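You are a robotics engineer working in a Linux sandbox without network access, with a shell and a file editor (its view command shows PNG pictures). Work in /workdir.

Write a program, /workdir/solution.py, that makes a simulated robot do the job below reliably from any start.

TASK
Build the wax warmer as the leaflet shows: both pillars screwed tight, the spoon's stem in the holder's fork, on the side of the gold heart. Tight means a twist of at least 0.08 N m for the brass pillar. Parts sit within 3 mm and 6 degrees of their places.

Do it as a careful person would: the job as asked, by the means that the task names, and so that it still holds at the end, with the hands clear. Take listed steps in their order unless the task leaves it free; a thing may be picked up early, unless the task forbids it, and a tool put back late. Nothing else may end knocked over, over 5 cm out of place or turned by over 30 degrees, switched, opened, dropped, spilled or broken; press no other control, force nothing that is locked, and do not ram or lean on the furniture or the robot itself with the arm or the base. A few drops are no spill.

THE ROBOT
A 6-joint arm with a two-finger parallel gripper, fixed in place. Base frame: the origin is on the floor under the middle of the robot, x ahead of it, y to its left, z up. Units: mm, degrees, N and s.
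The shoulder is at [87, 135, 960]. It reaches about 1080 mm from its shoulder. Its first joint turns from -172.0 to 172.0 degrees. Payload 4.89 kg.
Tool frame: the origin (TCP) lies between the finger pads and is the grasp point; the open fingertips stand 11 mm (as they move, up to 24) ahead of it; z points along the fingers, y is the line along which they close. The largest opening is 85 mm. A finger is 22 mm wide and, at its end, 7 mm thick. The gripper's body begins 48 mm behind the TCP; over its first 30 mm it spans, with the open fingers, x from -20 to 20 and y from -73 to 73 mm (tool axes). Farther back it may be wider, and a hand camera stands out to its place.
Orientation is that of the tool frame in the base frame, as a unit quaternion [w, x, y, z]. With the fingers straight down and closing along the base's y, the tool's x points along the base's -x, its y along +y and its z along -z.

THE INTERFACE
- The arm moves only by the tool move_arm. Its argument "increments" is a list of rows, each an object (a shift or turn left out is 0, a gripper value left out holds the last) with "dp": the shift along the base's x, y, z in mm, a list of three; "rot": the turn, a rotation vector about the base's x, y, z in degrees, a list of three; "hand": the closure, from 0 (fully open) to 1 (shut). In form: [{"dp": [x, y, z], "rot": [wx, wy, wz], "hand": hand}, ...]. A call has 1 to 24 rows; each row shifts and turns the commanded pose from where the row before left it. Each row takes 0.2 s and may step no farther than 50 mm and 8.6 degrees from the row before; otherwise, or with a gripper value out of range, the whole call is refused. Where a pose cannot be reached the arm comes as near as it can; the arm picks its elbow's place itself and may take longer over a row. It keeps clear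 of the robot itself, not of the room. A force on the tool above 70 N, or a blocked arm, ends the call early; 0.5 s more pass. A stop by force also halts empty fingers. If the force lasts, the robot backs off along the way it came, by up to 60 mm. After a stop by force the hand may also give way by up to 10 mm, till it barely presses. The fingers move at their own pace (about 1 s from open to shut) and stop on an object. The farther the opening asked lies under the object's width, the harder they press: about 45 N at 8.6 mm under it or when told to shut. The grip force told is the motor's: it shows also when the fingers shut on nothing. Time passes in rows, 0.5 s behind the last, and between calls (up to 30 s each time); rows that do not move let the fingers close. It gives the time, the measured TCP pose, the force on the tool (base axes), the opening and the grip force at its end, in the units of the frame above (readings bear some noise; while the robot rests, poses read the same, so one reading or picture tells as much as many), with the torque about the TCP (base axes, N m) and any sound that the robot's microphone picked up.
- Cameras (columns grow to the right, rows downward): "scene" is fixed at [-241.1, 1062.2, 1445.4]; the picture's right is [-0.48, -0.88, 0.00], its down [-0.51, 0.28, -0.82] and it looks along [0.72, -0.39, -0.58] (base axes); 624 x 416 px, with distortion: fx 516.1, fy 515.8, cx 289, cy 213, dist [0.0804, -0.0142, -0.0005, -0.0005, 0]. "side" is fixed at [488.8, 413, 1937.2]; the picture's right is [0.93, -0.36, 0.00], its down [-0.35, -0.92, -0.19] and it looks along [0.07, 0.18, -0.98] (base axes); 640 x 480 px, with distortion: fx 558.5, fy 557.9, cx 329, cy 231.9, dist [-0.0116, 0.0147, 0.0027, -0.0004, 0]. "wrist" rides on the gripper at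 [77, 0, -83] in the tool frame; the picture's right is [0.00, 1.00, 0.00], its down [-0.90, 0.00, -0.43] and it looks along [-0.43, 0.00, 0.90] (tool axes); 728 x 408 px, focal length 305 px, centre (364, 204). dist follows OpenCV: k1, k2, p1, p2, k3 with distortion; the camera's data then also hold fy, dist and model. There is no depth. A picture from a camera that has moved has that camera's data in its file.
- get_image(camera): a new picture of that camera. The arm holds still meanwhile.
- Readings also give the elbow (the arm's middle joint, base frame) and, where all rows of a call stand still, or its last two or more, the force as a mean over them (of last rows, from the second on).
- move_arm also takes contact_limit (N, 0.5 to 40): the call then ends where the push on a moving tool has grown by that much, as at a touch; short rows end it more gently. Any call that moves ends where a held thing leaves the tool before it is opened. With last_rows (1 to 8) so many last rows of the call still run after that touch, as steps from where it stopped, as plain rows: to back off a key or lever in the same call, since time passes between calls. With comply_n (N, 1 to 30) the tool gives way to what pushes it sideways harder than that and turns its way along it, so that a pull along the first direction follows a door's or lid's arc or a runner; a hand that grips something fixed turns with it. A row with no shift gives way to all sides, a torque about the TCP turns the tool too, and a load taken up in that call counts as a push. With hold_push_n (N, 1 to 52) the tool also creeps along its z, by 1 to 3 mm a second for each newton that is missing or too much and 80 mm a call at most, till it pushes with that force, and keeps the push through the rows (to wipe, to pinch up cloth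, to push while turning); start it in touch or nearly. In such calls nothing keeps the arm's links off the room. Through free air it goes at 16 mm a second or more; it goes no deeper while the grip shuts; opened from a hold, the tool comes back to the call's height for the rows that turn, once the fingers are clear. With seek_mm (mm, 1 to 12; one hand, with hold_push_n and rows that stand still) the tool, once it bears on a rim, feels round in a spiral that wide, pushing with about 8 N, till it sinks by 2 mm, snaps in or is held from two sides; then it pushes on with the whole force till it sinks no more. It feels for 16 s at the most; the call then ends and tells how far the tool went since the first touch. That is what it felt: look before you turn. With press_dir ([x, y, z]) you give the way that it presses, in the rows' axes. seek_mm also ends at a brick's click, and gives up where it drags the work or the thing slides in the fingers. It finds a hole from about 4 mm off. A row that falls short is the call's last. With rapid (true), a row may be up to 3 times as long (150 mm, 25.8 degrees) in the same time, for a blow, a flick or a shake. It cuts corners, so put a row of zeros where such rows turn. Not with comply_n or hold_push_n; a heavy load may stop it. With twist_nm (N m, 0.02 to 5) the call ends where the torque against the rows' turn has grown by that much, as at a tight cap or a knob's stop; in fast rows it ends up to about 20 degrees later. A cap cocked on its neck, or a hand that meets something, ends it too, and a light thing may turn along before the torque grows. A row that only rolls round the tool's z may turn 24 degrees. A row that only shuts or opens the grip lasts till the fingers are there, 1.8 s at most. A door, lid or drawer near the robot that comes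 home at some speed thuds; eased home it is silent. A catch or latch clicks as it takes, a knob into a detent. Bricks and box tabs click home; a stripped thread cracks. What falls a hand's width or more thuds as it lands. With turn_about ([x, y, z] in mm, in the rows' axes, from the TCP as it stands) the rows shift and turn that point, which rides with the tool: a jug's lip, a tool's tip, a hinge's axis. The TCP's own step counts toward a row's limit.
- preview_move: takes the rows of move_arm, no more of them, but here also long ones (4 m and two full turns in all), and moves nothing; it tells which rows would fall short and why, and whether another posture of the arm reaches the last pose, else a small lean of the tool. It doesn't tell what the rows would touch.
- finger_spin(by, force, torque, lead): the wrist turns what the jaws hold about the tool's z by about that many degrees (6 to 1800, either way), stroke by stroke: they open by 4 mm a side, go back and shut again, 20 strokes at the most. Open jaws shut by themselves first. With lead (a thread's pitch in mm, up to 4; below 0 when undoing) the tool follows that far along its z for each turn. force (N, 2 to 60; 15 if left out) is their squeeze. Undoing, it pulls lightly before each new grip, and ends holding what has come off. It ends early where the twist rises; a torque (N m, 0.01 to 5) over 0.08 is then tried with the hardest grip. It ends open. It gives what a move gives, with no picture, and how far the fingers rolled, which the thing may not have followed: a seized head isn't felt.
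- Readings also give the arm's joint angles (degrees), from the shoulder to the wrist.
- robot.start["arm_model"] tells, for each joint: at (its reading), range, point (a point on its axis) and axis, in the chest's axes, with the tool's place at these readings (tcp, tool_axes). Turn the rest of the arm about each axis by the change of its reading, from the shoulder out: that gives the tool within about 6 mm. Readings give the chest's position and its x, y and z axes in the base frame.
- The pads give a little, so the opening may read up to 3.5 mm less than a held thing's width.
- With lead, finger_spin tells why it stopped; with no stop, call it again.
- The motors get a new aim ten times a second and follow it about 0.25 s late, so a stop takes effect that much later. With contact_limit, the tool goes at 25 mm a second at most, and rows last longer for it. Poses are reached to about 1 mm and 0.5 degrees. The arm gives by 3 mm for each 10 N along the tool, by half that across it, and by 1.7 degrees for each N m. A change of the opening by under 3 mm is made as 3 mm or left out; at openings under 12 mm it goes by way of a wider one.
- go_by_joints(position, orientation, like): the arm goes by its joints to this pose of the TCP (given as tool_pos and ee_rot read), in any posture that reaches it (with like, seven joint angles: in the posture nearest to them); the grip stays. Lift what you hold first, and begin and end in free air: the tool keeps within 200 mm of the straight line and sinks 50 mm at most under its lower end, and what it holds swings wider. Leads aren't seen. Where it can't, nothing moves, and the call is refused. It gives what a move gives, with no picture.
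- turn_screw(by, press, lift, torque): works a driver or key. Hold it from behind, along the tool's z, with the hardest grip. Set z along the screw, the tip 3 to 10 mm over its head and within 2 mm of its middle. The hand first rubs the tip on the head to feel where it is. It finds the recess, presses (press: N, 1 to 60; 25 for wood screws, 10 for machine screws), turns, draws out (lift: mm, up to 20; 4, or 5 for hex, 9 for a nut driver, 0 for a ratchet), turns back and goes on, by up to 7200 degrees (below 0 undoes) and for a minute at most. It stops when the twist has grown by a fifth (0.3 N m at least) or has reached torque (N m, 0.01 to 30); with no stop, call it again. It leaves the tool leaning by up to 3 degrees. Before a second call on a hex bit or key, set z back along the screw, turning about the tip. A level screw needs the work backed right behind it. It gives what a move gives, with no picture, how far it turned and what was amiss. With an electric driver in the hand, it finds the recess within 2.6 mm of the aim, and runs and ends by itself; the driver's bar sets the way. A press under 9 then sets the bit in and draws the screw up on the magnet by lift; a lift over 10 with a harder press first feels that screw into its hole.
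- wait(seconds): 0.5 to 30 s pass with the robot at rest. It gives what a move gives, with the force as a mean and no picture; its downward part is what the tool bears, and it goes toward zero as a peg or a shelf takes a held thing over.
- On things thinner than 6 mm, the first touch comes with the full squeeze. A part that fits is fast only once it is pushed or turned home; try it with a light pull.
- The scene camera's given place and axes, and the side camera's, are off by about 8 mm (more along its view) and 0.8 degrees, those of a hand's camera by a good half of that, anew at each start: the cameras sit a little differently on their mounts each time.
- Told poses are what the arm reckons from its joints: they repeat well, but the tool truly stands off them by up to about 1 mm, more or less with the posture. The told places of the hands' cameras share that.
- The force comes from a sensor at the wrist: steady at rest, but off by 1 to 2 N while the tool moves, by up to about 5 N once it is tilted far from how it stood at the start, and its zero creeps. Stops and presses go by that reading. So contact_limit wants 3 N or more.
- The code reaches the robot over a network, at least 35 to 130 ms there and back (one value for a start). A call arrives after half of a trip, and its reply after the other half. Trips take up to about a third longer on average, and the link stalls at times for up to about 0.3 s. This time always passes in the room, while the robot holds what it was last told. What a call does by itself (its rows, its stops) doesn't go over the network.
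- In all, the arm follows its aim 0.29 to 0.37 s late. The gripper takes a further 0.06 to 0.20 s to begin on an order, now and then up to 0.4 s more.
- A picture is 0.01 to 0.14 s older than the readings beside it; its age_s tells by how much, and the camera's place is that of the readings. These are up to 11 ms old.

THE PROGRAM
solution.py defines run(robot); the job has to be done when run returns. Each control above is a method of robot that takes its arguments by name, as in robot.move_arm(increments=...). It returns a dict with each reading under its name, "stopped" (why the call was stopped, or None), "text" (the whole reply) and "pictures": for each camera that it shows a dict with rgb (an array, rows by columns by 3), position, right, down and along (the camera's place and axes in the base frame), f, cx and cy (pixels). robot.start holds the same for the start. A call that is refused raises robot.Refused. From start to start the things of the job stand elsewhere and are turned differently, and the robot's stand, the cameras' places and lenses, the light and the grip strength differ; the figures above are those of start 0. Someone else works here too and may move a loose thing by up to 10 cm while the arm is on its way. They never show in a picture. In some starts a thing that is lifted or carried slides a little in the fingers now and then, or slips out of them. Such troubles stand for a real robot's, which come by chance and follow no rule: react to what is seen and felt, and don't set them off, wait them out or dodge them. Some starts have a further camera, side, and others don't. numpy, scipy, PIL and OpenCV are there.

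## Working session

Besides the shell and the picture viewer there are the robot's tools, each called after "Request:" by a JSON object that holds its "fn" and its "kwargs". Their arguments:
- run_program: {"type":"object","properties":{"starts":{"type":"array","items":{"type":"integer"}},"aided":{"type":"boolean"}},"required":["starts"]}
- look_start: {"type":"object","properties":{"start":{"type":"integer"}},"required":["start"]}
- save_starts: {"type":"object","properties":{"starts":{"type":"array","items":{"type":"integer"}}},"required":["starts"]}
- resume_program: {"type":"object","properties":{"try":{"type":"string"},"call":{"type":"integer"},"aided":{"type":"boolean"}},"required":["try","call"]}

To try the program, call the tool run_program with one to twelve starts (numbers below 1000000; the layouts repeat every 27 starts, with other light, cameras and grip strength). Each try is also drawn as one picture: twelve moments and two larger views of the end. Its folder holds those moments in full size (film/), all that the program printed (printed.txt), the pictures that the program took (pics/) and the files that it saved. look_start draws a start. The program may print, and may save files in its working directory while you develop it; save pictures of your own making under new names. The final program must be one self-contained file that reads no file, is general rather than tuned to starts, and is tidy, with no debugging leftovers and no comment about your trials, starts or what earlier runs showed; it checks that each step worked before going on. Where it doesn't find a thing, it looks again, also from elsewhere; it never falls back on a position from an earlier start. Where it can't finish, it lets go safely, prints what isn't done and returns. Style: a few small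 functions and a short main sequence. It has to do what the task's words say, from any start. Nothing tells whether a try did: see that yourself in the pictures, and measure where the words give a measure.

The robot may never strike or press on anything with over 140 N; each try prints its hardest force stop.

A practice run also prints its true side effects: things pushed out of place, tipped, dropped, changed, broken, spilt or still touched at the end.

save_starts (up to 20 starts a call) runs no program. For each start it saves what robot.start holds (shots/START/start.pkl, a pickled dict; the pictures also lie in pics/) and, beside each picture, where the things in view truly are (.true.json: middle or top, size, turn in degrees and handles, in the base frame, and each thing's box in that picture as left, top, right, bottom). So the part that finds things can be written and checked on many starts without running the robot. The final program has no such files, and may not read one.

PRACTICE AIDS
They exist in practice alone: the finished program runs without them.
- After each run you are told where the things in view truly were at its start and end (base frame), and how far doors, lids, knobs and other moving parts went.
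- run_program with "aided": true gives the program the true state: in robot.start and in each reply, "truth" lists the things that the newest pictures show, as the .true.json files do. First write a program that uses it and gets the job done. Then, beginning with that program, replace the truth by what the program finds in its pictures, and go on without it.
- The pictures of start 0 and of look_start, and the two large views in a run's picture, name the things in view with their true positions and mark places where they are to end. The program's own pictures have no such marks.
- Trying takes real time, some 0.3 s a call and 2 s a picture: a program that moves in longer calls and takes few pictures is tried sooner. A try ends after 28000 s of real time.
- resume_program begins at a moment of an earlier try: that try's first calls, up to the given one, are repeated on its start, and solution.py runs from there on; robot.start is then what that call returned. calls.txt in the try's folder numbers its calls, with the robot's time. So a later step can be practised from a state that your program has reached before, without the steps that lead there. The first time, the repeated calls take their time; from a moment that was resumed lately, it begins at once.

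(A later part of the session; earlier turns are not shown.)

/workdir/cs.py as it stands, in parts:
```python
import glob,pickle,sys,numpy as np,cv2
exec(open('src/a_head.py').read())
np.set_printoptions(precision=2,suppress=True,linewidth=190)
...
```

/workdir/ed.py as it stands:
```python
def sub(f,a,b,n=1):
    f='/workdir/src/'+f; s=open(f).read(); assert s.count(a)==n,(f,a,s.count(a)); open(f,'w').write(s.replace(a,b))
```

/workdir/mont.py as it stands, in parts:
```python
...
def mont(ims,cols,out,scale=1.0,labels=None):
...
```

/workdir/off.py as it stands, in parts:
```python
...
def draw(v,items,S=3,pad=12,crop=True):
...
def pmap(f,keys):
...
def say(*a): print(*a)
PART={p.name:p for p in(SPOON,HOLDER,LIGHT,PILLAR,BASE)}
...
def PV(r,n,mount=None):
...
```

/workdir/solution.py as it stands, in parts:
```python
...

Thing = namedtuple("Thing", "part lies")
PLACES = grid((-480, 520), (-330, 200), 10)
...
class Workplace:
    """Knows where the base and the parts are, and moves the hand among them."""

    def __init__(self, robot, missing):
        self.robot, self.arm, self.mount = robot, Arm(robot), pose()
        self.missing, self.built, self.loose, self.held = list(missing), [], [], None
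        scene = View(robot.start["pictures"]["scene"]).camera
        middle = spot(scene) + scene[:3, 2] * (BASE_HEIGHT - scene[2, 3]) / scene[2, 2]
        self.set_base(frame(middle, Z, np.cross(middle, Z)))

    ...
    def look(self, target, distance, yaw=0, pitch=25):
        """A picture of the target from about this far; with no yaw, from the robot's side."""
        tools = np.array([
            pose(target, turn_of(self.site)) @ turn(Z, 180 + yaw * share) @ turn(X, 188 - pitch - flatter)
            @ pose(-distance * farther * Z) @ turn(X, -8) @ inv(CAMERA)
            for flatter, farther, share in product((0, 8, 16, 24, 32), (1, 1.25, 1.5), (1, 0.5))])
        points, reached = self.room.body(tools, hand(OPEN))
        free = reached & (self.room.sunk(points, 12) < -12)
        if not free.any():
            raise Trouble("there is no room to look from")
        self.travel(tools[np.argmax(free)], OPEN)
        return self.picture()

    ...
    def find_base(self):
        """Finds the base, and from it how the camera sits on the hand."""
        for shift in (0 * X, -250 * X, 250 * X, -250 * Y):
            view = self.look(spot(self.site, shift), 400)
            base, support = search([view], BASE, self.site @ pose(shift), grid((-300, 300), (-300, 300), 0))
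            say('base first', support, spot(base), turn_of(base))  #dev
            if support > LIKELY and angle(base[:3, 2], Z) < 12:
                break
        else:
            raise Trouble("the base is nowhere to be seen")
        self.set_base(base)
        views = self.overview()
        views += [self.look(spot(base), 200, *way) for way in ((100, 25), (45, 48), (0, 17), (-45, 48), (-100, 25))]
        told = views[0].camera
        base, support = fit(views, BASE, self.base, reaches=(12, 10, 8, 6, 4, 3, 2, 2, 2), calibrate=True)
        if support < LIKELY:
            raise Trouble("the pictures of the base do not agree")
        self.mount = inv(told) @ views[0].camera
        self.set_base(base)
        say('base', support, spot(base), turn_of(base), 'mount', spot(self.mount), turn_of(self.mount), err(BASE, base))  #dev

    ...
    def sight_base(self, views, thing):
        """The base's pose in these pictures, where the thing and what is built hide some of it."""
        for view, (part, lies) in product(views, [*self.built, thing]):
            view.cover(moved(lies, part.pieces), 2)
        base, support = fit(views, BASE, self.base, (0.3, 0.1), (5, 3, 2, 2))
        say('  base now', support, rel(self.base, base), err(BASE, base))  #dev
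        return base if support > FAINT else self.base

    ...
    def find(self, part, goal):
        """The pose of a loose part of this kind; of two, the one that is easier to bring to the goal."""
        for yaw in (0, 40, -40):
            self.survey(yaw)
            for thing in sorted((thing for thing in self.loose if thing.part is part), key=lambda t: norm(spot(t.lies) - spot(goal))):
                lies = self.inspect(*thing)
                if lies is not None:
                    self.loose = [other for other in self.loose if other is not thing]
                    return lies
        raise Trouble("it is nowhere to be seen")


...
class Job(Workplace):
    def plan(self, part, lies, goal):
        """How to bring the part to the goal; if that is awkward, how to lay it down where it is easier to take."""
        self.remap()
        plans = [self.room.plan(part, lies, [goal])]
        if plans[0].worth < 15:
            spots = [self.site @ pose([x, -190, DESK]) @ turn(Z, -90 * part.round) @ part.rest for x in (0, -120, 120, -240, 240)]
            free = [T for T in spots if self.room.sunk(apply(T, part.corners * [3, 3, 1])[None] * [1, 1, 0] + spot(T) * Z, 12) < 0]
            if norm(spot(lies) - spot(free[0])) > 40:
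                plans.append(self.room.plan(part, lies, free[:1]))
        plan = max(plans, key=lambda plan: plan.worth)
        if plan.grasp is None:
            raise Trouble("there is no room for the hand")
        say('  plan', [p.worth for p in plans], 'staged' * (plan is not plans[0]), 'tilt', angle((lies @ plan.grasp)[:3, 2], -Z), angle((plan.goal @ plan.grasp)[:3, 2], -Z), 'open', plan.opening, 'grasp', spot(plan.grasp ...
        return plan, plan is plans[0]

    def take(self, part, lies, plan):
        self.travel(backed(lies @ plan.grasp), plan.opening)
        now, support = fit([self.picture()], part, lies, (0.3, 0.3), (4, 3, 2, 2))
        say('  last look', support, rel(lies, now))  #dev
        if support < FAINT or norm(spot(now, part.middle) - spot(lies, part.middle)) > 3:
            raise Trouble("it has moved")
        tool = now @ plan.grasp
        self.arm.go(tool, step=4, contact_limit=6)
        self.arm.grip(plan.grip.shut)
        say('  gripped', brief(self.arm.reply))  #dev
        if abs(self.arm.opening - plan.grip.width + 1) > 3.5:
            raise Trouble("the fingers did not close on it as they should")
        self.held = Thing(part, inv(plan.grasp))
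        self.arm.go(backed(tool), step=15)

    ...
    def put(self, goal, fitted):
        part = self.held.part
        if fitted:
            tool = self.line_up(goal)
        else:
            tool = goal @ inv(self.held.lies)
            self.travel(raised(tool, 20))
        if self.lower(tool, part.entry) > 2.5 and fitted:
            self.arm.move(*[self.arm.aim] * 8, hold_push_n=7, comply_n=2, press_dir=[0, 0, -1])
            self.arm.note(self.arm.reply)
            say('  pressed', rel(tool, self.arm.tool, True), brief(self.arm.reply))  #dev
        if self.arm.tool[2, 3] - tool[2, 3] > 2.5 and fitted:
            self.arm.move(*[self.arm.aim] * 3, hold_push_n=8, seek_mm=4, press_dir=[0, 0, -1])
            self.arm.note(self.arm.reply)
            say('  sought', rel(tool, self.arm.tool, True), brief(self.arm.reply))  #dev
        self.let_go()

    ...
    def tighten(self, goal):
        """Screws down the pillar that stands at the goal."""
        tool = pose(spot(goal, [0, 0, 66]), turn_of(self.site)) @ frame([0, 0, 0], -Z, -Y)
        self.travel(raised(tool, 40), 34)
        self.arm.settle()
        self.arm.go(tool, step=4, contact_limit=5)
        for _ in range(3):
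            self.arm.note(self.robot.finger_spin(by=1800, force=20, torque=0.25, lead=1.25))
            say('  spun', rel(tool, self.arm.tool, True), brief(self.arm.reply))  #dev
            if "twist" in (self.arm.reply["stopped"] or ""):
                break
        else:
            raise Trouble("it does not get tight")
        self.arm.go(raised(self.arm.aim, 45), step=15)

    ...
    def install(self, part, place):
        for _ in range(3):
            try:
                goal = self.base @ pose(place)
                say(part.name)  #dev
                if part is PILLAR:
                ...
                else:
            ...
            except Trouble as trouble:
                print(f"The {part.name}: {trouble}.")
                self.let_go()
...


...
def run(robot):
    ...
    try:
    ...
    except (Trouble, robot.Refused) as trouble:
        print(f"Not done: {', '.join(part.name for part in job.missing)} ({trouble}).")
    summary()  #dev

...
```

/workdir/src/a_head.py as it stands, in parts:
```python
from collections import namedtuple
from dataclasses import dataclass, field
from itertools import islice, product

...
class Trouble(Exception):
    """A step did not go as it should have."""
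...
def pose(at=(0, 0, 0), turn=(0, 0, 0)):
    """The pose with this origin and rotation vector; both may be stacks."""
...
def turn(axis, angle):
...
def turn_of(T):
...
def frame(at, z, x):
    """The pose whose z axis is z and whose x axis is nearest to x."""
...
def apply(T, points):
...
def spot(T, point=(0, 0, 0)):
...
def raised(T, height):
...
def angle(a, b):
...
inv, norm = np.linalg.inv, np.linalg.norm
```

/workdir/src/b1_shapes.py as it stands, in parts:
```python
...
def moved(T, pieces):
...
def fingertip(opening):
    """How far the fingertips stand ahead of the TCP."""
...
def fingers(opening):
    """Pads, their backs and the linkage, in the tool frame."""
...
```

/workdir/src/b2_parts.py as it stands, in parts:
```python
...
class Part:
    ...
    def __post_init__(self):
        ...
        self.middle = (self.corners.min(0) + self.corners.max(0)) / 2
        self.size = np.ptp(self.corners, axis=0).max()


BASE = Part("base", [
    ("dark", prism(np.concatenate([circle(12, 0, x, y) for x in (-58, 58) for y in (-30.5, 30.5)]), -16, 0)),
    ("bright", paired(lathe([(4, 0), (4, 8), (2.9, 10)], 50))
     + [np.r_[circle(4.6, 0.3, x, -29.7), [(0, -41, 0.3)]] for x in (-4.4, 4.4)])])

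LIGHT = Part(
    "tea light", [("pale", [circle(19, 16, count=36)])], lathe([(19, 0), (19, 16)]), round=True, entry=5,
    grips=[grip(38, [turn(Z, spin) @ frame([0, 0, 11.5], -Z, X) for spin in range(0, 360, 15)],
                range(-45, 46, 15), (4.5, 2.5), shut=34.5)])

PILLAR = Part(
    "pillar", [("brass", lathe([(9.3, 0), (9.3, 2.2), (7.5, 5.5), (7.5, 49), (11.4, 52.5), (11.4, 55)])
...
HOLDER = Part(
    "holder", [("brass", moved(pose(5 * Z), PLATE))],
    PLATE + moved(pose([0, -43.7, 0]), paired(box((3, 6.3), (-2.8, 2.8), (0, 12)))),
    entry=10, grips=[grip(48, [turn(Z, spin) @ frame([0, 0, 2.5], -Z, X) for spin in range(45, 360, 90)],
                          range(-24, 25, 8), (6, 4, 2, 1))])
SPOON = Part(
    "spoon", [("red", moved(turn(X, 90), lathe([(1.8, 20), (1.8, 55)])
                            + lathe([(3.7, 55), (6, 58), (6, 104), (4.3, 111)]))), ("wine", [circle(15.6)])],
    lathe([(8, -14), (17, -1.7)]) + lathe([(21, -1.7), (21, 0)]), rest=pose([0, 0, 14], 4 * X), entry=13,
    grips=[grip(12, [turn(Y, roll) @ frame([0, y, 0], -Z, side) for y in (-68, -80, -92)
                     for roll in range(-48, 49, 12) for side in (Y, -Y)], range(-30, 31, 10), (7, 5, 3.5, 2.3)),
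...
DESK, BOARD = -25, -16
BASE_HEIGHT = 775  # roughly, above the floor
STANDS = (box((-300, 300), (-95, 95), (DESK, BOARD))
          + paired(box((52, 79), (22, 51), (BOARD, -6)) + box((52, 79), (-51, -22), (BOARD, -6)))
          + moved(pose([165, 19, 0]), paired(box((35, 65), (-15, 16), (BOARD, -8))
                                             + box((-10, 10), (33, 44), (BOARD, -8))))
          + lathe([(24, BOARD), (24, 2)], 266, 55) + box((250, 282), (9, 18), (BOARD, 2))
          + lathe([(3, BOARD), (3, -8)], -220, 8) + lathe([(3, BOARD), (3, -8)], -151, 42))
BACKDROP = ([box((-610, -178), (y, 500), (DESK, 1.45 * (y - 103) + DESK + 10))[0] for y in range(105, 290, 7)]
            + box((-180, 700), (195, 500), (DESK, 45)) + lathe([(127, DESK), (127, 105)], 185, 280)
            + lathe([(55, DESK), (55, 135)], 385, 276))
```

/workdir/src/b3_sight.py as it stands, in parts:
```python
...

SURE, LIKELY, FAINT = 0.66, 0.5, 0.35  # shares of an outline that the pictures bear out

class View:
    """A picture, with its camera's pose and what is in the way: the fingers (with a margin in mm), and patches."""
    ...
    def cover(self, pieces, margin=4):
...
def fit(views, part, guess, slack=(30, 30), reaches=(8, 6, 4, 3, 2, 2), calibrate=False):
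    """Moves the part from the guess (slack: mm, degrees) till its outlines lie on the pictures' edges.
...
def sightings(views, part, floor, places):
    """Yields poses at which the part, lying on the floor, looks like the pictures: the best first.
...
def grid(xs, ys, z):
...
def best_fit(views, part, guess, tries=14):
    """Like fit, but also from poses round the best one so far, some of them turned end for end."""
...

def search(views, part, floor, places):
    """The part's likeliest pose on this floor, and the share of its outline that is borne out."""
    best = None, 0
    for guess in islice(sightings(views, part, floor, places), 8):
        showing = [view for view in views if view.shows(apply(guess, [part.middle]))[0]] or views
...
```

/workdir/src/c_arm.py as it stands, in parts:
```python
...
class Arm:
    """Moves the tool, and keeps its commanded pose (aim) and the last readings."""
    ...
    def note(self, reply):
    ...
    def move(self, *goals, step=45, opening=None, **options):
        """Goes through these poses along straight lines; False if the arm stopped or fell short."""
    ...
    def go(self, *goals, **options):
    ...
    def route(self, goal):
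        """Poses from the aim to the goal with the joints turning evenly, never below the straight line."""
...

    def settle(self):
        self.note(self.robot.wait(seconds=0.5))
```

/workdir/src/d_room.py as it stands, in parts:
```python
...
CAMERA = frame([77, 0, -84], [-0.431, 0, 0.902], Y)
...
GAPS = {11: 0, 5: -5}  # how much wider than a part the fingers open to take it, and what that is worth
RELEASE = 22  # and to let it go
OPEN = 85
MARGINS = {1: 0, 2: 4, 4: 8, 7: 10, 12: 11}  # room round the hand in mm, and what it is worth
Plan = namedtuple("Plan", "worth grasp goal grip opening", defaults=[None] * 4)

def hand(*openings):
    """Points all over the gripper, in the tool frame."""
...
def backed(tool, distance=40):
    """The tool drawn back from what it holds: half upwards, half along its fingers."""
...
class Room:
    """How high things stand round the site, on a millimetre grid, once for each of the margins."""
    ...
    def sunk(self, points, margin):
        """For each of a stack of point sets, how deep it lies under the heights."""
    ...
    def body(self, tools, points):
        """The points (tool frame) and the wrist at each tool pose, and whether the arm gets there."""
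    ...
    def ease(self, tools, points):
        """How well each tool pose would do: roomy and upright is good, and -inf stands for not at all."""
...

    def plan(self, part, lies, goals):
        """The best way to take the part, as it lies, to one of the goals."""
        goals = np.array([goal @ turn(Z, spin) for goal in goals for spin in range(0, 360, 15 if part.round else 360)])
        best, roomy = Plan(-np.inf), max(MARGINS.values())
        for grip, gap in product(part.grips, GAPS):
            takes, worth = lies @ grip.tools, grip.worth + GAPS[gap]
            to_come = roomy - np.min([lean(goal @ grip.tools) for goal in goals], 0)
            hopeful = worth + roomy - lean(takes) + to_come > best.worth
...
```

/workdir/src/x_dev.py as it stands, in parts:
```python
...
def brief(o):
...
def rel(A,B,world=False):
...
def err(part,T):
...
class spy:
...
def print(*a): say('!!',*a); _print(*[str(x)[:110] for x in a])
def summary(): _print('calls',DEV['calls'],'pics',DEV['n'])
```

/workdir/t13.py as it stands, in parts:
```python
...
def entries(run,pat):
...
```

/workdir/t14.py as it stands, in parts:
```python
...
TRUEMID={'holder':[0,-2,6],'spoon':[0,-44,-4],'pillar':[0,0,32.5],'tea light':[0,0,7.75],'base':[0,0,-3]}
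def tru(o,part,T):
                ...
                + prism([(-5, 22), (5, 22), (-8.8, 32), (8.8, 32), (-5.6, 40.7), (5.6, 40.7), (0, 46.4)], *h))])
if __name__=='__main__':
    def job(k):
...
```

```bash
cd /workdir && cp -r src src_019 && cat > src/e_job.py <<'EOF'
# ---------------------------------------------------------------- looking about

Thing = namedtuple("Thing", "part lies")
EVERYWHERE, NEARBY = grid((-480, 520), (-330, 200), 10), grid((-140, 140), (-140, 140), 10)


def pieces_of(things):
    return [piece for part, lies in things for piece in moved(lies, part.pieces)]


def tidied(part, lies):
    """The pose with a round part's x axis pointing down, or away from the robot where the part stands upright."""
    return frame(spot(lies), lies[:3, 2], spot(lies) * [1, 1, 0] / 4000 - Z) if part.round else lies


def apart(part, lies, goal):
    """How far the part is from the goal, in mm and in degrees."""
    swing = angle(lies[:3, 2], goal[:3, 2]) if part.round else norm(turn_of(lies @ inv(goal)))
    return np.array([norm(spot(lies, part.middle) - spot(goal, part.middle)), swing])


class Workplace:
    """Knows where the base and the parts are, and moves the hand among them."""

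    def __init__(self, robot, missing):
        self.robot, self.arm, self.mount = robot, Arm(robot), pose()
        self.missing, self.built, self.loose, self.held = list(missing), [], [], None
        scene = View(robot.start["pictures"]["scene"]).camera
        middle = spot(scene) + scene[:3, 2] * (BASE_HEIGHT - scene[2, 3]) / scene[2, 2]
        self.set_base(frame(middle, Z, np.cross(middle, Z)))

    def set_base(self, base):
        base = frame(spot(base), Z, base[:3, 0])
        self.built = [Thing(part, base @ inv(self.base) @ lies) for part, lies in self.built]
        self.base, self.site = base, base @ turn(Z, 180 * (base[:3, 1] @ spot(base) < 0))
        self.remap()

    def remap(self, *more):
        fixed = moved(self.site, STANDS + BACKDROP + BASE.pieces)
        self.room = Room(self.arm.kin, self.site, fixed + pieces_of([*self.built, *self.loose, *more]))

    def travel(self, goal, opening=None):
        """Takes the hand, and what it holds, to the goal, over whatever stands in the way."""
        bulk = np.concatenate([hand(self.arm.opening), *pieces_of([self.held] if self.held else [])])
        path = self.arm.route(goal)
        lifts = maximum_filter1d(self.room.sunk(self.room.body(path, bulk)[0], 12) + 12, 3).clip(0)
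        path = [raised(tool, lift) for tool, lift in zip(path, lifts)]
        up, down = path[:1] * 2 * int(lifts[0] > 0), [path[-1], goal] * int(lifts[-1] > 0)
        self.arm.go(*up, *path[1:], *down, opening=opening, step=20 if self.held else 45)

    def picture(self):
        self.arm.settle()
        return View(self.robot.get_image(camera="wrist")["pictures"]["wrist"], self.mount,
                    moved(self.arm.tool, fingers(self.arm.opening)), 1 if spot(self.mount).any() else 7)

    def look(self, target, distance, yaw=0, pitch=25):
        """A picture of the target from about this far; with no yaw, from the robot's side."""
        tools = np.array([
            pose(target, turn_of(self.site)) @ turn(Z, 180 + yaw * share) @ turn(X, 188 - pitch - flatter)
            @ pose(-distance * farther * Z) @ turn(X, -8) @ inv(CAMERA)
            for flatter, farther, share in product((0, -10, 8, 16, 24, 32), (1, 1.25, 1.5), (1, 0.7, 0.4))])
        points, reached = self.room.body(tools, hand(OPEN))
        free = reached & (self.room.sunk(points, 12) < -12)
        if not free.any():
            raise Trouble("there is no room to look from")
        self.travel(tools[np.argmax(free)], OPEN)
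        return self.picture()

    def overview(self, yaw=0):
        return [self.look(spot(self.site, [x, -abs(yaw), BOARD]), 380, yaw) for x in (-230, 0, 230)]

    def find_base(self):
        """Finds the base, and from it how the camera sits on the hand."""
        for shift in (0 * X, -250 * X, 250 * X, -250 * Y):
            view = self.look(spot(self.site, shift), 400)
            base, support = search([view], BASE, (self.site @ pose(shift), grid((-300, 300), (-300, 300), 0)))
            say('base first', support, spot(base), turn_of(base))  #dev
            if support > LIKELY and angle(base[:3, 2], Z) < 12:
                break
        else:
            raise Trouble("the base is nowhere to be seen")
        self.set_base(base)
        views = self.overview()
        views += [self.look(spot(base), 200, *way) for way in ((100, 25), (45, 48), (0, 17), (-45, 48), (-100, 25))]
        told = views[0].camera @ inv(self.mount)
        base, support = fit([view.cover(pieces_of(self.built)) for view in views], BASE, self.base,
                            reaches=(12, 10, 8, 6, 4, 3, 2, 2, 2), calibrate=True)
        if support < LIKELY:
            raise Trouble("the pictures of the base do not agree")
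        self.mount = inv(told) @ views[0].camera
        self.set_base(base)
        say('base', support, spot(base), turn_of(base), 'mount', spot(self.mount), turn_of(self.mount), err(BASE, base))  #dev

    def sight_base(self, views, *things):
        """Corrects the base's pose from these pictures, if it shows round the things and what is built."""
        views = [view.cover(pieces_of([*self.built, *things]), 2) for view in views]
        base, support = fit(views, BASE, self.base, (0.3, 0.1), (5, 3, 2, 2))
        say('  base now', support, rel(self.base, base), err(BASE, base))  #dev
        if support > FAINT:
            self.set_base(base)

    def survey(self, yaw):
        """Notes the likeliest place of each part that is still missing, on the desk or fallen on the warmer."""
        views = [view.cover(pieces_of(self.built), 1) for view in self.overview(yaw)]
        support = fit(views, BASE, self.base, (0.3, 0.1), (3, 2))[1]  #dev
        say('  base in survey', support)  #dev
        if fit(views, BASE, self.base, (0.3, 0.1), (3, 2))[1] < FAINT:
            self.find_base()
        floors = [(raised(self.site, z), places) for z, places in ((BOARD, EVERYWHERE), (20, NEARBY), (55, NEARBY))]
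        self.loose = []
        for part in sorted(self.missing, key=[SPOON, HOLDER, LIGHT, PILLAR].index):
            taken = moved(self.site, BACKDROP) + pieces_of(self.loose)
            lies, support = search([view.cover(taken, 1) for view in views], part, *floors)
            say('  survey', part.name, support, err(part, lies))  #dev
            if support > FAINT:
                self.loose.append(Thing(part, lies))
        self.remap()

    def inspect(self, part, guess, attempt):
        """The part's pose, from close pictures of where it is thought to be; None if it isn't there."""
        self.remap(Thing(part, guess))
        views = [self.look(spot(guess, part.middle), 195, yaw, 33) for yaw in (-95, 10 * (attempt % 3 - 1), 95)]
        lies, support = best_fit(views, part, guess)
        if support > LIKELY and norm(spot(lies) - spot(self.base)) < 90:
            self.sight_base(views, Thing(part, lies))
        say('  inspect', part.name, support, err(part, lies), rel(self.base, lies))  #dev
        return tidied(part, lies) if support > LIKELY else None

    def find(self, part, guess, attempt):
        """The pose of the part: at the guess, or else wherever one of its kind lies. Attempts vary the view."""
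        if guess is not None and (lies := self.inspect(part, guess, attempt)) is not None:
            return lies
        self.survey((0, 40, -40)[attempt % 3])
        alike = [thing for thing in self.loose if thing.part is part]
        for thing in sorted(alike, key=lambda thing: norm(spot(thing.lies) - spot(self.base)), reverse=attempt % 3 == 2):
            if (lies := self.inspect(*thing, attempt)) is not None:
                self.loose = [other for other in self.loose if other is not thing]
                return lies
        raise Trouble("it is nowhere to be seen")


# ---------------------------------------------------------------- handling the parts

class Job(Workplace):
    def spare(self, part):
        """A pose in which the part lies on a free patch of the desk, in front of the board."""
        patches = np.array([self.site @ pose([x, -175, DESK]) for x in (0, -140, 140, -280, 280)])
        free = self.room.sunk(apply(patches, grid((-70, 70), (-60, 60), 1).reshape(-1, 3)), 12) < 0
        lies = turn(Z, -90 * part.round) @ part.rest
        return patches[np.argmax(free)] @ pose(-spot(lies, part.middle) * [1, 1, 0]) @ lies

    def take(self, part, lies, plan):
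        self.travel(backed(lies @ plan.grasp), plan.opening)
        now, support = fit([self.picture()], part, lies, (0.3, 0.3), (4, 3, 2, 2))
        say('  last look', support, rel(lies, now))  #dev
        if support < NOTHING or apart(part, now, lies)[0] > 3:
            raise Trouble("it has moved")
        tool = now @ plan.grasp
        if not self.arm.move(tool, step=4, contact_limit=6) and norm(spot(self.arm.tool) - spot(tool)) > 2.5:
            raise Trouble("something is in the fingers' way")
        self.arm.grip(plan.grip.shut)
        say('  gripped', rel(tool, self.arm.tool), brief(self.arm.reply))  #dev
        if abs(self.arm.opening - plan.grip.width + 1) > 3.5:
            raise Trouble("the fingers did not close on it as they should")
        self.held = Thing(part, inv(plan.grasp))
        self.remap()
        self.arm.go(backed(tool), step=10)

    def sight_held(self, view):
        """Sees how the part sits in the fingers, where it may have slid or swung."""
        part, lies = self.held
        pads, best = pose((fingertip(self.arm.opening) - 5) * Z), (None, 0)
        for swing, slide in product(sorted(range(-90, 91, 10), key=abs), (0, 5)):
            guess = raised(self.arm.tool, -slide) @ pads @ turn(Y, swing) @ inv(pads) @ lies
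            best = max(best, fit([view], part, guess, (1, 2)), key=lambda found: found[1])
            if best[1] > SURE:
                break
        say('  in hand', best[1], rel(lies, inv(self.arm.tool) @ best[0]), 'prior', err(part, self.arm.tool @ lies), 'fit', err(part, best[0]))  #dev
        if best[1] < FAINT:
            raise Trouble("it does not show in the fingers")
        self.held = Thing(part, inv(self.arm.tool) @ best[0])
        self.sight_base([view], Thing(part, best[0]))

    def line_up(self, goal):
        """Hovers with the held part squarely over the goal, and gives the tool's pose for the goal."""
        place, height = inv(self.base) @ goal, self.held.part.entry + 14
        for _ in range(3):
            self.travel(raised(goal @ inv(self.held.lies), height))
            self.sight_held(self.picture())
            goal = self.base @ place
            tool = goal @ inv(self.held.lies)
            if all(apart(self.held.part, self.arm.tool @ self.held.lies, raised(goal, height)) < [6, 5]):
                self.arm.go(raised(tool, height - 6), step=3, contact_limit=6)
                return tool
            if self.room.ease(raised(tool, 3)[None], hand(self.arm.opening))[0] == -np.inf:
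                break
        raise Trouble("it has slid too far in the fingers")

    def seat(self, tool):
        """Lowers the held part into its seat; where it bears on a rim, lets it give way, and then feels round."""
        self.arm.move(raised(tool, -5), step=1, contact_limit=4)
        say('  lowered', rel(tool, self.arm.tool, True), brief(self.arm.reply))  #dev
        for help in ({"comply_n": 2}, {"seek_mm": 4}):
            if self.arm.tool[2, 3] > tool[2, 3] + 2.5:
                self.arm.press(**help)
                say('  pressed', help, rel(tool, self.arm.tool, True), brief(self.arm.reply))  #dev
        self.let_go()

    def lay_down(self, goal):
        """Lays the held part on the desk, as nearly in this pose as the hand allows, and gives its pose there."""
        part, lies = self.held
        level = goal @ inv(lies)
        yaws, pitches = np.transpose(list(product(range(-135, 181, 45), range(-90, 91, 6))))
        tools = pose(spot(level)) @ turn(Z, yaws) @ pose(-spot(level)) @ level @ turn(Y, pitches)
        tools[:, 2, 3] += self.site[2, 3] + DESK - apply(tools @ lies, part.corners)[..., 2].min(1)
        worth = self.room.ease(tools, hand(self.arm.opening)) - abs(pitches) / 2 - abs(yaws) / 15
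        if worth.max() == -np.inf:
            raise Trouble("there is no room to lay it down")
        tool = tools[np.argmax(worth)]
        self.travel(raised(tool, 60))
        self.arm.move(raised(tool, -6), step=3, contact_limit=4)
        say('  laid down', yaws[np.argmax(worth)], pitches[np.argmax(worth)], rel(tool, self.arm.tool, True), brief(self.arm.reply))  #dev
        self.let_go()
        return tool @ lies

    def let_go(self):
        self.arm.grip(min(self.arm.opening + RELEASE, OPEN))
        self.held = None
        self.arm.move(backed(self.arm.aim), step=15)

    def free_hand(self):
        """After a mishap: sets down what the hand still holds, and draws back."""
        if self.held and self.arm.opening > 5:
            with suppress(Trouble):
                self.lay_down(self.spare(self.held.part))
                return
            if self.arm.opening > 5:
                self.arm.move(raised(self.arm.aim, self.site[2, 3] + DESK - self.arm.aim[2, 3]), step=3, contact_limit=4)
        self.let_go()

    def bring(self, part, lies, goal, attempt):
        """Puts the part at the goal or, if that is awkward, where it is easier to take. Gives where it should be now."""
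        self.remap()
        plan, spare = self.room.plan(part, lies, goal, attempt), self.spare(part)
        detour = Plan()
        if plan.worth < 15 and norm(spot(lies) - spot(spare)) > 40:
            detour = self.room.plan(part, lies, spare, attempt)
        best = max(plan, detour, key=lambda plan: plan.worth)
        if best.grasp is None:
            raise Trouble("there is no room for the hand")
        say('  plan', [plan.worth, detour.worth], 'tilt', angle((lies @ best.grasp)[:3, 2], -Z), angle((best.goal @ best.grasp)[:3, 2], -Z), 'open', best.opening, 'grasp', spot(best.grasp), 'tool x', best.grasp[:3, 0])  #dev
        self.remap(Thing(part, lies))
        self.take(part, lies, best)
        meddle(self, best)  #dev
        if best is detour:
            return self.lay_down(detour.goal)
        self.seat(self.line_up(plan.goal))
        return goal

    def tighten(self, pillar):
        """Screws down the pillar that stands on its stud, in this pose, till the twist rises."""
        tool = pose(spot(pillar, 66 * Z), turn_of(self.site)) @ frame([0, 0, 0], -Z, -Y)
        self.travel(raised(tool, 40), 34)
        self.arm.settle()
        self.arm.go(tool, step=4, contact_limit=5)
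        for _ in range(3):
            self.arm.note(self.robot.finger_spin(by=1800, force=20, torque=0.25, lead=PITCH))
            say('  spun', rel(tool, self.arm.tool, True), brief(self.arm.reply))  #dev
            if "twist" in (self.arm.reply["stopped"] or ""):
                self.arm.go(raised(self.arm.aim, 45), step=15)
                return
        raise Trouble("it does not get tight")

    def install(self, part, place):
        """Works on the part till the pictures show it in its place, and a pillar is tight."""
        guess, tight = None, part is not PILLAR
        for attempt in range(12):
            say(part.name, attempt)  #dev
            try:
                lies = self.find(part, guess, attempt)
                guess = goal = self.base @ pose(place)
                start = raised(goal, THREAD * (part is PILLAR))
                if tight and all(apart(part, lies, goal) < [3, 6]):
                    self.built.append(Thing(part, goal))
                    self.missing.remove(part)
                    self.remap()
                    return
                if part is PILLAR and norm((spot(lies) - spot(goal))[:2]) < 4 and angle(lies[:3, 2], Z) < 10:
                    self.tighten(start)
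                    tight = True
                else:
                    tight = part is not PILLAR
                    guess = self.bring(part, lies, start, attempt)
            except (Trouble, self.robot.Refused) as trouble:
                print(f"The {part.name}: {trouble}.")
                self.free_hand()
        raise Trouble(f"the {part.name} will not go into its place")


STEPS = [(LIGHT, [0, 0, -5]), (PILLAR, [50, 0, 0]), (PILLAR, [-50, 0, 0]), (HOLDER, [0, 0, 55]), (SPOON, [0, 0, 61.7])]


def run(robot):
    robot = spy(robot)  #dev
    job = Job(robot, [part for part, _ in STEPS])
    try:
        job.find_base()
        for part, place in STEPS:
            job.install(part, place)
        print("The wax warmer is built.")
    except (Trouble, robot.Refused) as trouble:
        print(f"Not done: {', '.join(part.name for part in job.missing)} ({trouble}).")
    with suppress(Trouble, robot.Refused):
        job.travel(raised(job.arm.aim, 80))
    summary()  #dev
EOF
cat >> src/x_dev.py <<'EOF'

def meddle(job,plan): pass
EOF
python3 - <<'EOF'
from ed import sub
sub('a_head.py','from dataclasses import dataclass, field\nfrom itertools import islice, product','from contextlib import suppress\nfrom dataclasses import dataclass, field\nfrom itertools import chain, islice, product')
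sub('b2_parts.py','''        self.size = np.ptp(self.corners, axis=0).max()
''','''        self.size = np.ptp(self.corners, axis=0).max()
        self.grips = [self.sifted(grip) for grip in self.grips]

    def sifted(self, grip):
        """The grip without those tool poses at which the pads would come near a wider place."""
        x, y, z = apply(inv(grip.tools), self.corners).T
        keep = ~np.any((abs(x) < 13) & (abs(y) > grip.width / 2 + 0.5) & (z < fingertip(grip.width) + 2), 0)
        return grip._replace(tools=grip.tools[keep], worth=grip.worth[keep])
''')
sub('b2_parts.py','(6, 104), (4.3, 111)','(6, 103), (4.3, 110)')
sub('b2_parts.py','''PILLAR = Part(''','''PITCH, THREAD = 1.25, 5.5  # of the studs, and how far above the base a pillar stands before it is turned
PILLAR = Part(''')
sub('b3_sight.py','SURE, LIKELY, FAINT = 0.66, 0.5, 0.35','SURE, LIKELY, FAINT, NOTHING = 0.66, 0.5, 0.35, 0.2')
sub('b3_sight.py','''def search(views, part, floor, places):
    """The part's likeliest pose on this floor, and the share of its outline that is borne out."""
    best = None, 0
    for guess in islice(sightings(views, part, floor, places), 8):''','''def search(views, part, *floors):
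    """The part's likeliest pose on these floors (a frame and its places), and the share of its outline borne out."""
    best = None, 0
    for guess in chain(*[islice(sightings(views, part, *floor), 3 if k else 8) for k, floor in enumerate(floors)]):''')
sub('c_arm.py','''    def settle(self):''','''    def press(self, **help):
        """Pushes down lightly with what the hand holds."""
        self.note(self.robot.move_arm(increments=[{"dp": [0, 0, 0]}] * 8, hold_push_n=7, press_dir=[0, 0, -1], **help))

    def settle(self):''')
sub('d_room.py','defaults=[None] * 4)','defaults=[-np.inf] + [None] * 4)')
sub('d_room.py','''    def plan(self, part, lies, goals):
        """The best way to take the part, as it lies, to one of the goals."""
        goals = np.array([goal @ turn(Z, spin) for goal in goals for spin in range(0, 360, 15 if part.round else 360)])
        best, roomy = Plan(-np.inf), max(MARGINS.values())
        for grip, gap in product(part.grips, GAPS):
            takes, worth = lies @ grip.tools, grip.worth + GAPS[gap]
''','''    def plan(self, part, lies, goal, attempt):
        """The best way to take the part, as it lies, to the goal. Later attempts choose more freely."""
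        goals = goal @ turn(Z, np.arange(0, 360, 15 if part.round else 360))
        best, roomy, random = Plan(), max(MARGINS.values()), np.random.default_rng(attempt)
        for grip, gap in product(part.grips, GAPS):
            takes = lies @ grip.tools
            worth = grip.worth + GAPS[gap] - random.uniform(0, attempt, len(takes)) * 4
''')
EOF
python3 -c "
from off import *
for p in PART.values(): print(p.name,[len(g.tools) for g in p.grips])
g=PILLAR.grips[0]; import collections
print(collections.Counter([(round(float(spot(T,[0,0,fingertip(15)-6])[2])/6)*6, round(float(np.degrees(np.arcsin(T[2,2]))))) for T in g.tools]).most_common(60))
"; grep -h "sought" runs/019_start*/log.txt | cut -c1-420 | sed 's/force.*first touch//'
```

```text
spoon [1512, 378]
holder [112]
tea light [336]
pillar [2518, 936]
base []
[((24, 0), 176), ((24, -30), 126), ((24, -20), 122), ((24, -10), 122), ((24, 10), 122), ((24, 20), 122), ((24, 30), 122), ((24, -40), 117), ((36, -20), 104), ((36, -10), 104), ((36, 0), 104), ((36, 10), 104), ((36, 40), 88), ((24, 40), 78), ((36, 20), 78), ((36, 30), 78), ((30, -40), 61), ((18, 10), 60), ((18, 20), 60), ((18, 30), 60), ((30, -30), 52), ((30, -20), 52), ((30, -10), 52), ((30, 20), 52), ((30, 30), 52), ((30, 40), 52), ((18, -40), 42), ((18, -20), 34), ((18, -10), 34), ((18, 0), 32), ((18, -30), 30), ((30, 10), 26)]
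[150/p31]   sought d[-4.5 -0.4 -1.9] r[ 0.4 -0.4  0.1] : [-4.2, -0.7, -5.0] | stopped in row 3: it sank and bears again, or is held from two sides; the commanded pose is now the measured one
[75/p16]   sought d[-2.2 -0.8 -2.1] r[ 1.  -1.3 -0.7] : [-1.5, -1.0, -5.5] | stopped in row 3: it sank and bears again, or is held from two sides; the commanded pose is now the measured one
[192/p36]   sought d[-0.8  1.8 -0.3] r[ 0.   0.1 -0.6] : [-0.7, 2.1, -5.1] | stopped in row 3: it sank and bears again, or is held from two sides; the commanded pose is now the measured one
[340/p59]   sought d[-1.8  0.1 -0.2] r[-0.3 -0.1 -0.6] : [-1.5, -0.3, -5.0] | stopped in row 3: it sank and bears again, or is held from two sides; the commanded pose is now the measured one
[123/p25]   sought d[-1.  -0.4 -1.2] r[-0.3  0.8 -0.1] : [-1.2, -0.5, -4.8] | stopped in row 3: it sank and bears again, or is held from two sides; the commanded pose is now the measured one
[192/p36]   sought d[-3.5 -0.2 -1.3] r[ 0.2 -0.   0.3] : [-2.8, 0.0, -5.6] | stopped in row 3: it sank and bears again, or is held from two sides; the commanded pose is now the measured one
[75/p16]   sought d[-0.6 -1.6 -2.8] r[ 0.4 -0.5  0. ] : [-0.8, -0.7, -6.1] | stopped in row 3: it sank and bears again, or is held from two sides; the commanded pose is now the measured one
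[220/p39]   sought d[-0.7  0.7  0.1] r[ 0.1 -0.2 -0.3] : [-1.5, 0.8, -4.9] | stopped in row 3: it sank and bears again, or is held from two sides; the commanded pose is now the measured one
[150/p31]   sought d[-2.4  0.5  1.2] r[-0.4 -0.  -0.4] : [-2.8, 1.0, -4.9] | stopped in row 3: it sank and bears again, or is held from two sides; the commanded pose is now the measured one
[336/p62]   sought d[-0.2 -1.   1.7] r[ 0.8  0.1 -0.8] : [0.0, -0.7, -0.5]
[345/p59]   sought d[1.  0.6 2.3] r[-0.2  0.1  0.2] : [0.7, 0.6, -0.1] | stopped in row 3: it sank and bears again, or is held from two sides; the commanded pose is now the measured one
```

```bash
cd /workdir && python3 - <<'EOF'
from ed import sub
sub('d_room.py','''    def plan(self, part, lies, goal, attempt):
        """The best way to take the part, as it lies, to the goal. Later attempts choose more freely."""''','''    def plan(self, part, lies, goal, tried):
        """The best way to take the part, as it lies, to the goal. Grasps like those tried before count for less."""''')
sub('d_room.py','''best, roomy, random = Plan(), max(MARGINS.values()), np.random.default_rng(attempt)''','''best, roomy = Plan(), max(MARGINS.values())''')
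sub('d_room.py','''            takes = lies @ grip.tools
            worth = grip.worth + GAPS[gap] - random.uniform(0, attempt, len(takes)) * 4
''','''            takes, worth = lies @ grip.tools, grip.worth + GAPS[gap]
            for change in (inv(grasp) @ grip.tools for grasp in tried):
                worth -= 2.5 * (norm(spot(change), axis=1) + norm(turn_of(change), axis=1) / 2 < 8)
''')
sub('e_job.py','def bring(self, part, lies, goal, attempt)','def bring(self, part, lies, goal, tried)')
sub('e_job.py','self.room.plan(part, lies, goal, attempt)','self.room.plan(part, lies, goal, tried)')
sub('e_job.py','self.room.plan(part, lies, spare, attempt)','self.room.plan(part, lies, spare, tried)')
sub('e_job.py','''        self.remap(Thing(part, lies))
        self.take(''','''        tried.append(best.grasp)
        self.remap(Thing(part, lies))
        self.take(''')
sub('e_job.py','guess, tight = None, part is not PILLAR','guess, tried, tight = None, [], part is not PILLAR')
sub('e_job.py','self.bring(part, lies, start, attempt)','self.bring(part, lies, start, tried)')
EOF
cat > t17.py <<'EOF'
"""new in-hand fit on saved pictures"""
from t14 import *
class Fake(Job):
    def __init__(s,o): 
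        s.arm=type('A',(),dict(tool=o['tool'],opening=o['opening']))(); s.held=Thing(PART[o['held'][0]],o['held'][1])
    def sight_base(s,*a): pass
LAST={}
def say(*a): LAST['q']=a[1]; LAST['rel']=a[2]
def rel(A,B): D=inv(A)@B; return 'd%s r%s'%(spot(D).round(1),turn_of(D).round(0))
def err(*a): return ''
import off; off.say=say; off.rel=rel; off.err=err
def one(k):
    d,n=k; v=PV(d,n); o=v.o; j=Fake(o); part=j.held.part; t0=time.time()
    try: j.sight_held(v)
    except Trouble as e: return f'{part.name:9s} {d} {n} q{LAST["q"]:.2f} FAIL'
    T=o['tool']@j.held.lies; t=tru(o,part,T)
    e=spot(T,TRUEMID[part.name])-t['centre'] if t else np.zeros(3); x=o['tool'][:3,0]*[1,1,0]; x/=norm(x)
    e0=spot(o['tool']@o['held'][1],TRUEMID[part.name])-t['centre'] if t else np.zeros(3)
    return f'{part.name:9s} {d[4:]:9s}{n} q{LAST["q"]:.2f} prior{np.array([e0@x,e0@np.cross(Z,x),e0[2]]).round(1)} e{np.array([e@x,e@np.cross(Z,x),e[2]]).round(1)} tilt {angle(T[:3,2],Z):.0f}/{t["tilt"] if t else -1:.0f} {time.time()-t0:.0f}s'
if __name__=='__main__':
    for l in sorted(pmap(one,[(d,n) for d,n,l in entries(sys.argv[1],'in hand')])): print(re.sub(r' +',' ',l))
EOF
python3 t17.py 019
```

```text
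holder start0/ 47 q0.76 prior[ 0.4 -0.5 2.1] e[ 0.3 -1.2 1.3] tilt 1/1 0s
holder start1/ 47 q0.69 prior[ 1.2 -0.2 0.7] e[ 0.8 -0.3 -0.1] tilt 2/1 0s
holder start1/ 51 q0.75 prior[ 1.1 -0.2 2.6] e[ 1.5 -0.3 0.4] tilt 3/4 0s
holder start1/ 55 q0.76 prior[1.1 0.3 3.9] e[1.3 0.2 0.9] tilt 3/3 0s
holder start1/ 59 q0.73 prior[1. 0.6 3.2] e[0.7 0.3 0.4] tilt 2/2 0s
holder start10/ 62 q0.71 prior[0.3 1. 2.1] e[1.5 0.5 0.3] tilt 1/2 0s
holder start11/ 47 q0.70 prior[ 0.6 -0.1 2.1] e[-0.1 0.4 0.6] tilt 1/2 0s
holder start12/ 47 q0.67 prior[1. 0.5 2. ] e[0.1 0.4 0.7] tilt 1/1 0s
holder start3/ 82 q0.79 prior[0.1 1.2 2. ] e[-0.1 1.1 0.3] tilt 1/2 0s
holder start4/ 59 q0.61 prior[1.9 0.5 3.5] e[1.3 0.8 0.6] tilt 2/1 1s
holder start5/ 50 q0.66 prior[-1. 0. 2.7] e[ 0. -0.1 -2. ] tilt 1/2 0s
holder start7/ 50 q0.74 prior[0.3 0. 0.4] e[ 0.4 0.1 -0.4] tilt 1/0 0s
holder start8/ 53 q0.70 prior[ 1.2 -0. 3. ] e[1.5 0.6 0.4] tilt 0/1 0s
holder start9/ 47 q0.55 prior[0.8 0.6 3.4] e[0.1 0.2 1.8] tilt 2/1 1s
holder start9/ 51 q0.72 prior[0.8 0.1 4.2] e[0.3 0.1 1.9] tilt 2/3 0s
holder start9/ 55 q0.77 prior[0.1 0.1 3.2] e[ 0.2 -0.2 1.6] tilt 3/3 0s
holder start9/ 59 q0.75 prior[1.1 0.9 4.9] e[0.3 0.6 2.2] tilt 3/3 0s
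pillar start0/ 25 q0.88 prior[-0.8 0.1 -3. ] e[ 1.2 0.2 -0.7] tilt 2/1 0s
pillar start0/ 36 q0.91 prior[ 0.2 0.2 -0.1] e[ 1.5 -0.2 0.8] tilt 0/0 0s
pillar start1/ 25 q0.78 prior[-0.1 -0.4 0.5] e[ 1.3 -0.5 1. ] tilt 0/1 0s
pillar start1/ 36 q0.87 prior[0.5 0.4 1.5] e[-0.4 0.6 1.1] tilt 1/0 0s
pillar start10/ 31 q0.83 prior[-3. 0.3 0.4] e[-0.5 -0.8 1.9] tilt 2/0 0s
pillar start10/ 51 q0.79 prior[-1.1 0.4 0.4] e[-0.5 0. 0.9] tilt 3/2 0s
pillar start11/ 25 q0.91 prior[-2.3 -0.1 -0.3] e[-0.3 -0.4 0.8] tilt 2/2 0s
pillar start11/ 36 q0.84 prior[-2.4 0.1 -0.4] e[-0.4 0. 0.6] tilt 3/2 0s
pillar start12/ 25 q0.90 prior[-2.7 -0.1 -0.4] e[-0.7 0.3 1. ] tilt 3/3 0s
pillar start12/ 36 q0.71 prior[-2.4 0.4 0.6] e[-1.5 -0.7 1.4] tilt 1/2 0s
pillar start3/ 39 q0.77 prior[-2.4 0.6 -0.8] e[-0.1 0.9 0.4] tilt 3/3 0s
pillar start3/ 50 q0.88 prior[-4.3 1. -1.7] e[-0.8 1.3 0.4] tilt 1/1 0s
pillar start3/ 59 q0.90 prior[-2.8 0.7 0.1] e[-0.8 0.5 1.4] tilt 1/1 0s
pillar start4/ 25 q0.91 prior[-1.7 -0.2 -0.8] e[0.7 0.7 0.6] tilt 2/2 0s
pillar start4/ 36 q0.71 prior[-2.9 0.3 -0.5] e[-2. 0.4 0.6] tilt 0/6 0s
pillar start5/ 28 q0.93 prior[-1.7 -0.1 -1.8] e[ 0.4 0. -0.5] tilt 2/2 0s
pillar start5/ 39 q0.86 prior[-0.9 0.2 0.3] e[-0.2 0.4 0.5] tilt 2/1 0s
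pillar start7/ 25 q0.84 prior[ 0.2 -0.4 -0.3] e[ 0.5 -0.6 0.2] tilt 1/1 0s
pillar start7/ 39 q0.90 prior[-1.3 -0.7 0.6] e[-1.1 -0.3 0.5] tilt 2/1 0s
pillar start8/ 31 q0.73 prior[-3.4 -0.3 2.1] e[-2.1 -0.4 2.8] tilt 3/0 0s
pillar start8/ 42 q0.86 prior[-0.8 -0.1 -0.6] e[-0.5 0.8 0. ] tilt 1/1 0s
pillar start9/ 25 q0.75 prior[ 3.2 -0.5 0.1] e[2.6 0.1 0.8] tilt 3/3 0s
pillar start9/ 36 q0.85 prior[-1.8 0. 0.8] e[-1.2 -0.2 1.1] tilt 1/2 0s
spoon 019_start8/ 62 q0.27 FAIL
spoon start0/ 56 q0.66 prior[-1.2 -0.1 1.7] e[-1.9 -0. -0.9] tilt 5/2 1s
spoon start1/ 68 q0.64 prior[1.5 0.2 0.1] e[-0.2 0.5 0.7] tilt 1/0 1s
spoon start10/ 71 q0.75 prior[-2.4 -0.3 1.5] e[-1.4 0.3 0.9] tilt 1/1 0s
spoon start11/ 56 q0.73 prior[ 0.7 -0.3 1. ] e[0.7 0.7 0.6] tilt 1/4 0s
spoon start12/ 56 q0.75 prior[-1. 0.1 0.6] e[ 0.3 0.4 -0.2] tilt 1/1 0s
spoon start3/ 91 q0.74 prior[ 0.8 -1.5 1.2] e[-0.5 -1.2 2. ] tilt 1/0 0s
spoon start4/ 68 q0.66 prior[-2.1 -0.3 0.5] e[-2.1 -0.4 0.4] tilt 2/2 1s
spoon start5/ 59 q0.79 prior[-1.3 0.5 -1.7] e[-0.1 -1.2 -1.3] tilt 2/1 0s
spoon start7/ 62 q0.66 prior[1.1 0.7 1.3] e[1.4 0.6 0.8] tilt 1/2 1s
spoon start8/ 77 q0.62 prior[-2.1 1.5 5.3] e[-4.3 1.3 1.1] tilt 2/22 1s
tea light start0/ 16 q0.93 prior[-0.3 0.1 2.2] e[-0. 0.2 1.5] tilt 1/0 0s
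tea light start1/ 16 q0.97 prior[ 1.3 -0.4 0. ] e[ 0.9 -0.1 0.2] tilt 1/2 0s
tea light start10/ 22 q0.92 prior[ 2. -0.2 1. ] e[0.5 0.2 2.5] tilt 3/5 0s
tea light start11/ 16 q0.96 prior[-1.1 -0.8 -0.6] e[-1.2 -1.1 -0.4] tilt 3/4 0s
tea light start12/ 16 q0.93 prior[ 1.1 -0.1 3. ] e[1.5 0.3 2.5] tilt 2/3 0s
tea light start3/ 16 q0.83 prior[-0. 1.1 2.6] e[0.3 1.1 1.7] tilt 3/4 0s
tea light start3/ 20 q0.73 prior[ 0.6 -1.3 0.6] e[-0.9 -0.3 2. ] tilt 3/5 0s
tea light start3/ 24 q0.73 prior[-1.6 -0.2 1.9] e[-0.9 1. -3.4] tilt 10/1 0s
tea light start4/ 16 q0.96 prior[-0.5 -0. 0.8] e[-1. 0.6 0.8] tilt 2/4 0s
tea light start5/ 19 q0.81 prior[-0.4 -0.5 1.6] e[ 0.8 -0.7 0.9] tilt 1/1 0s
tea light start6/ 16 q0.89 prior[1.5 0. 3. ] e[1.6 0.3 3.1] tilt 5/6 0s
tea light start7/ 16 q0.88 prior[1.2 0.7 0.1] e[0.7 0.4 1. ] tilt 3/4 0s
tea light start8/ 16 q0.91 prior[-1. -0.1 0. ] e[-1.3 0. 0. ] tilt 1/2 0s
tea light start9/ 16 q0.85 prior[0.6 0.3 0.8] e[0.1 1.1 1.2] tilt 1/1 0s
```

```bash
cd /workdir && python3 -c "
from off import *
ims=[]
for d,n in (('019_start8',62),('019_start8',77),('019_start0',56),('019_start4',68)):
    v=PV(d,n); o=v.o; ims.append(draw(v,[(SPOON,o['tool']@o['held'][1])],2,crop=False)[100:816,428:1028])
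    print(spot(o['held'][1]),turn_of(o['held'][1]),[t for t in o['truth'] if t['name'].endswith('spoon')])
mont(ims,4,'v/a.png',0.7)
"
```

```text
[-66.97   0.     5.44] [-122.05  122.05  -10.68] [{'name': 'copper melting spoon', 'centre': [582.0, 564.0, 844.0], 'size': [42.0, 130.0, 20.0], 'yaw': 82.0, 'tilt': 88, 'foot_top_z': [778.0, 911.0], 'n': 62}]
[-66.97   0.     5.44] [-122.05  122.05  -10.68] [{'name': 'copper melting spoon', 'centre': [598.0, 588.0, 851.0], 'size': [42.0, 130.0, 20.0], 'yaw': -49.0, 'tilt': 22, 'foot_top_z': [821.0, 880.0], 'n': 77}]
[-66.97   0.     5.44] [-122.05  122.05  -10.68] [{'name': 'copper melting spoon', 'centre': [602.0, 587.0, 855.0], 'size': [42.0, 130.0, 20.0], 'yaw': -45.0, 'tilt': 2, 'foot_top_z': [844.0, 866.0], 'n': 56}]
[-80.     0.    17.25] [ 127.28 -127.28   -0.  ] [{'name': 'copper melting spoon', 'centre': [531.0, 516.0, 855.0], 'size': [42.0, 130.0, 20.0], 'yaw': -45.0, 'tilt': 2, 'foot_top_z': [844.0, 866.0], 'n': 68}]
```

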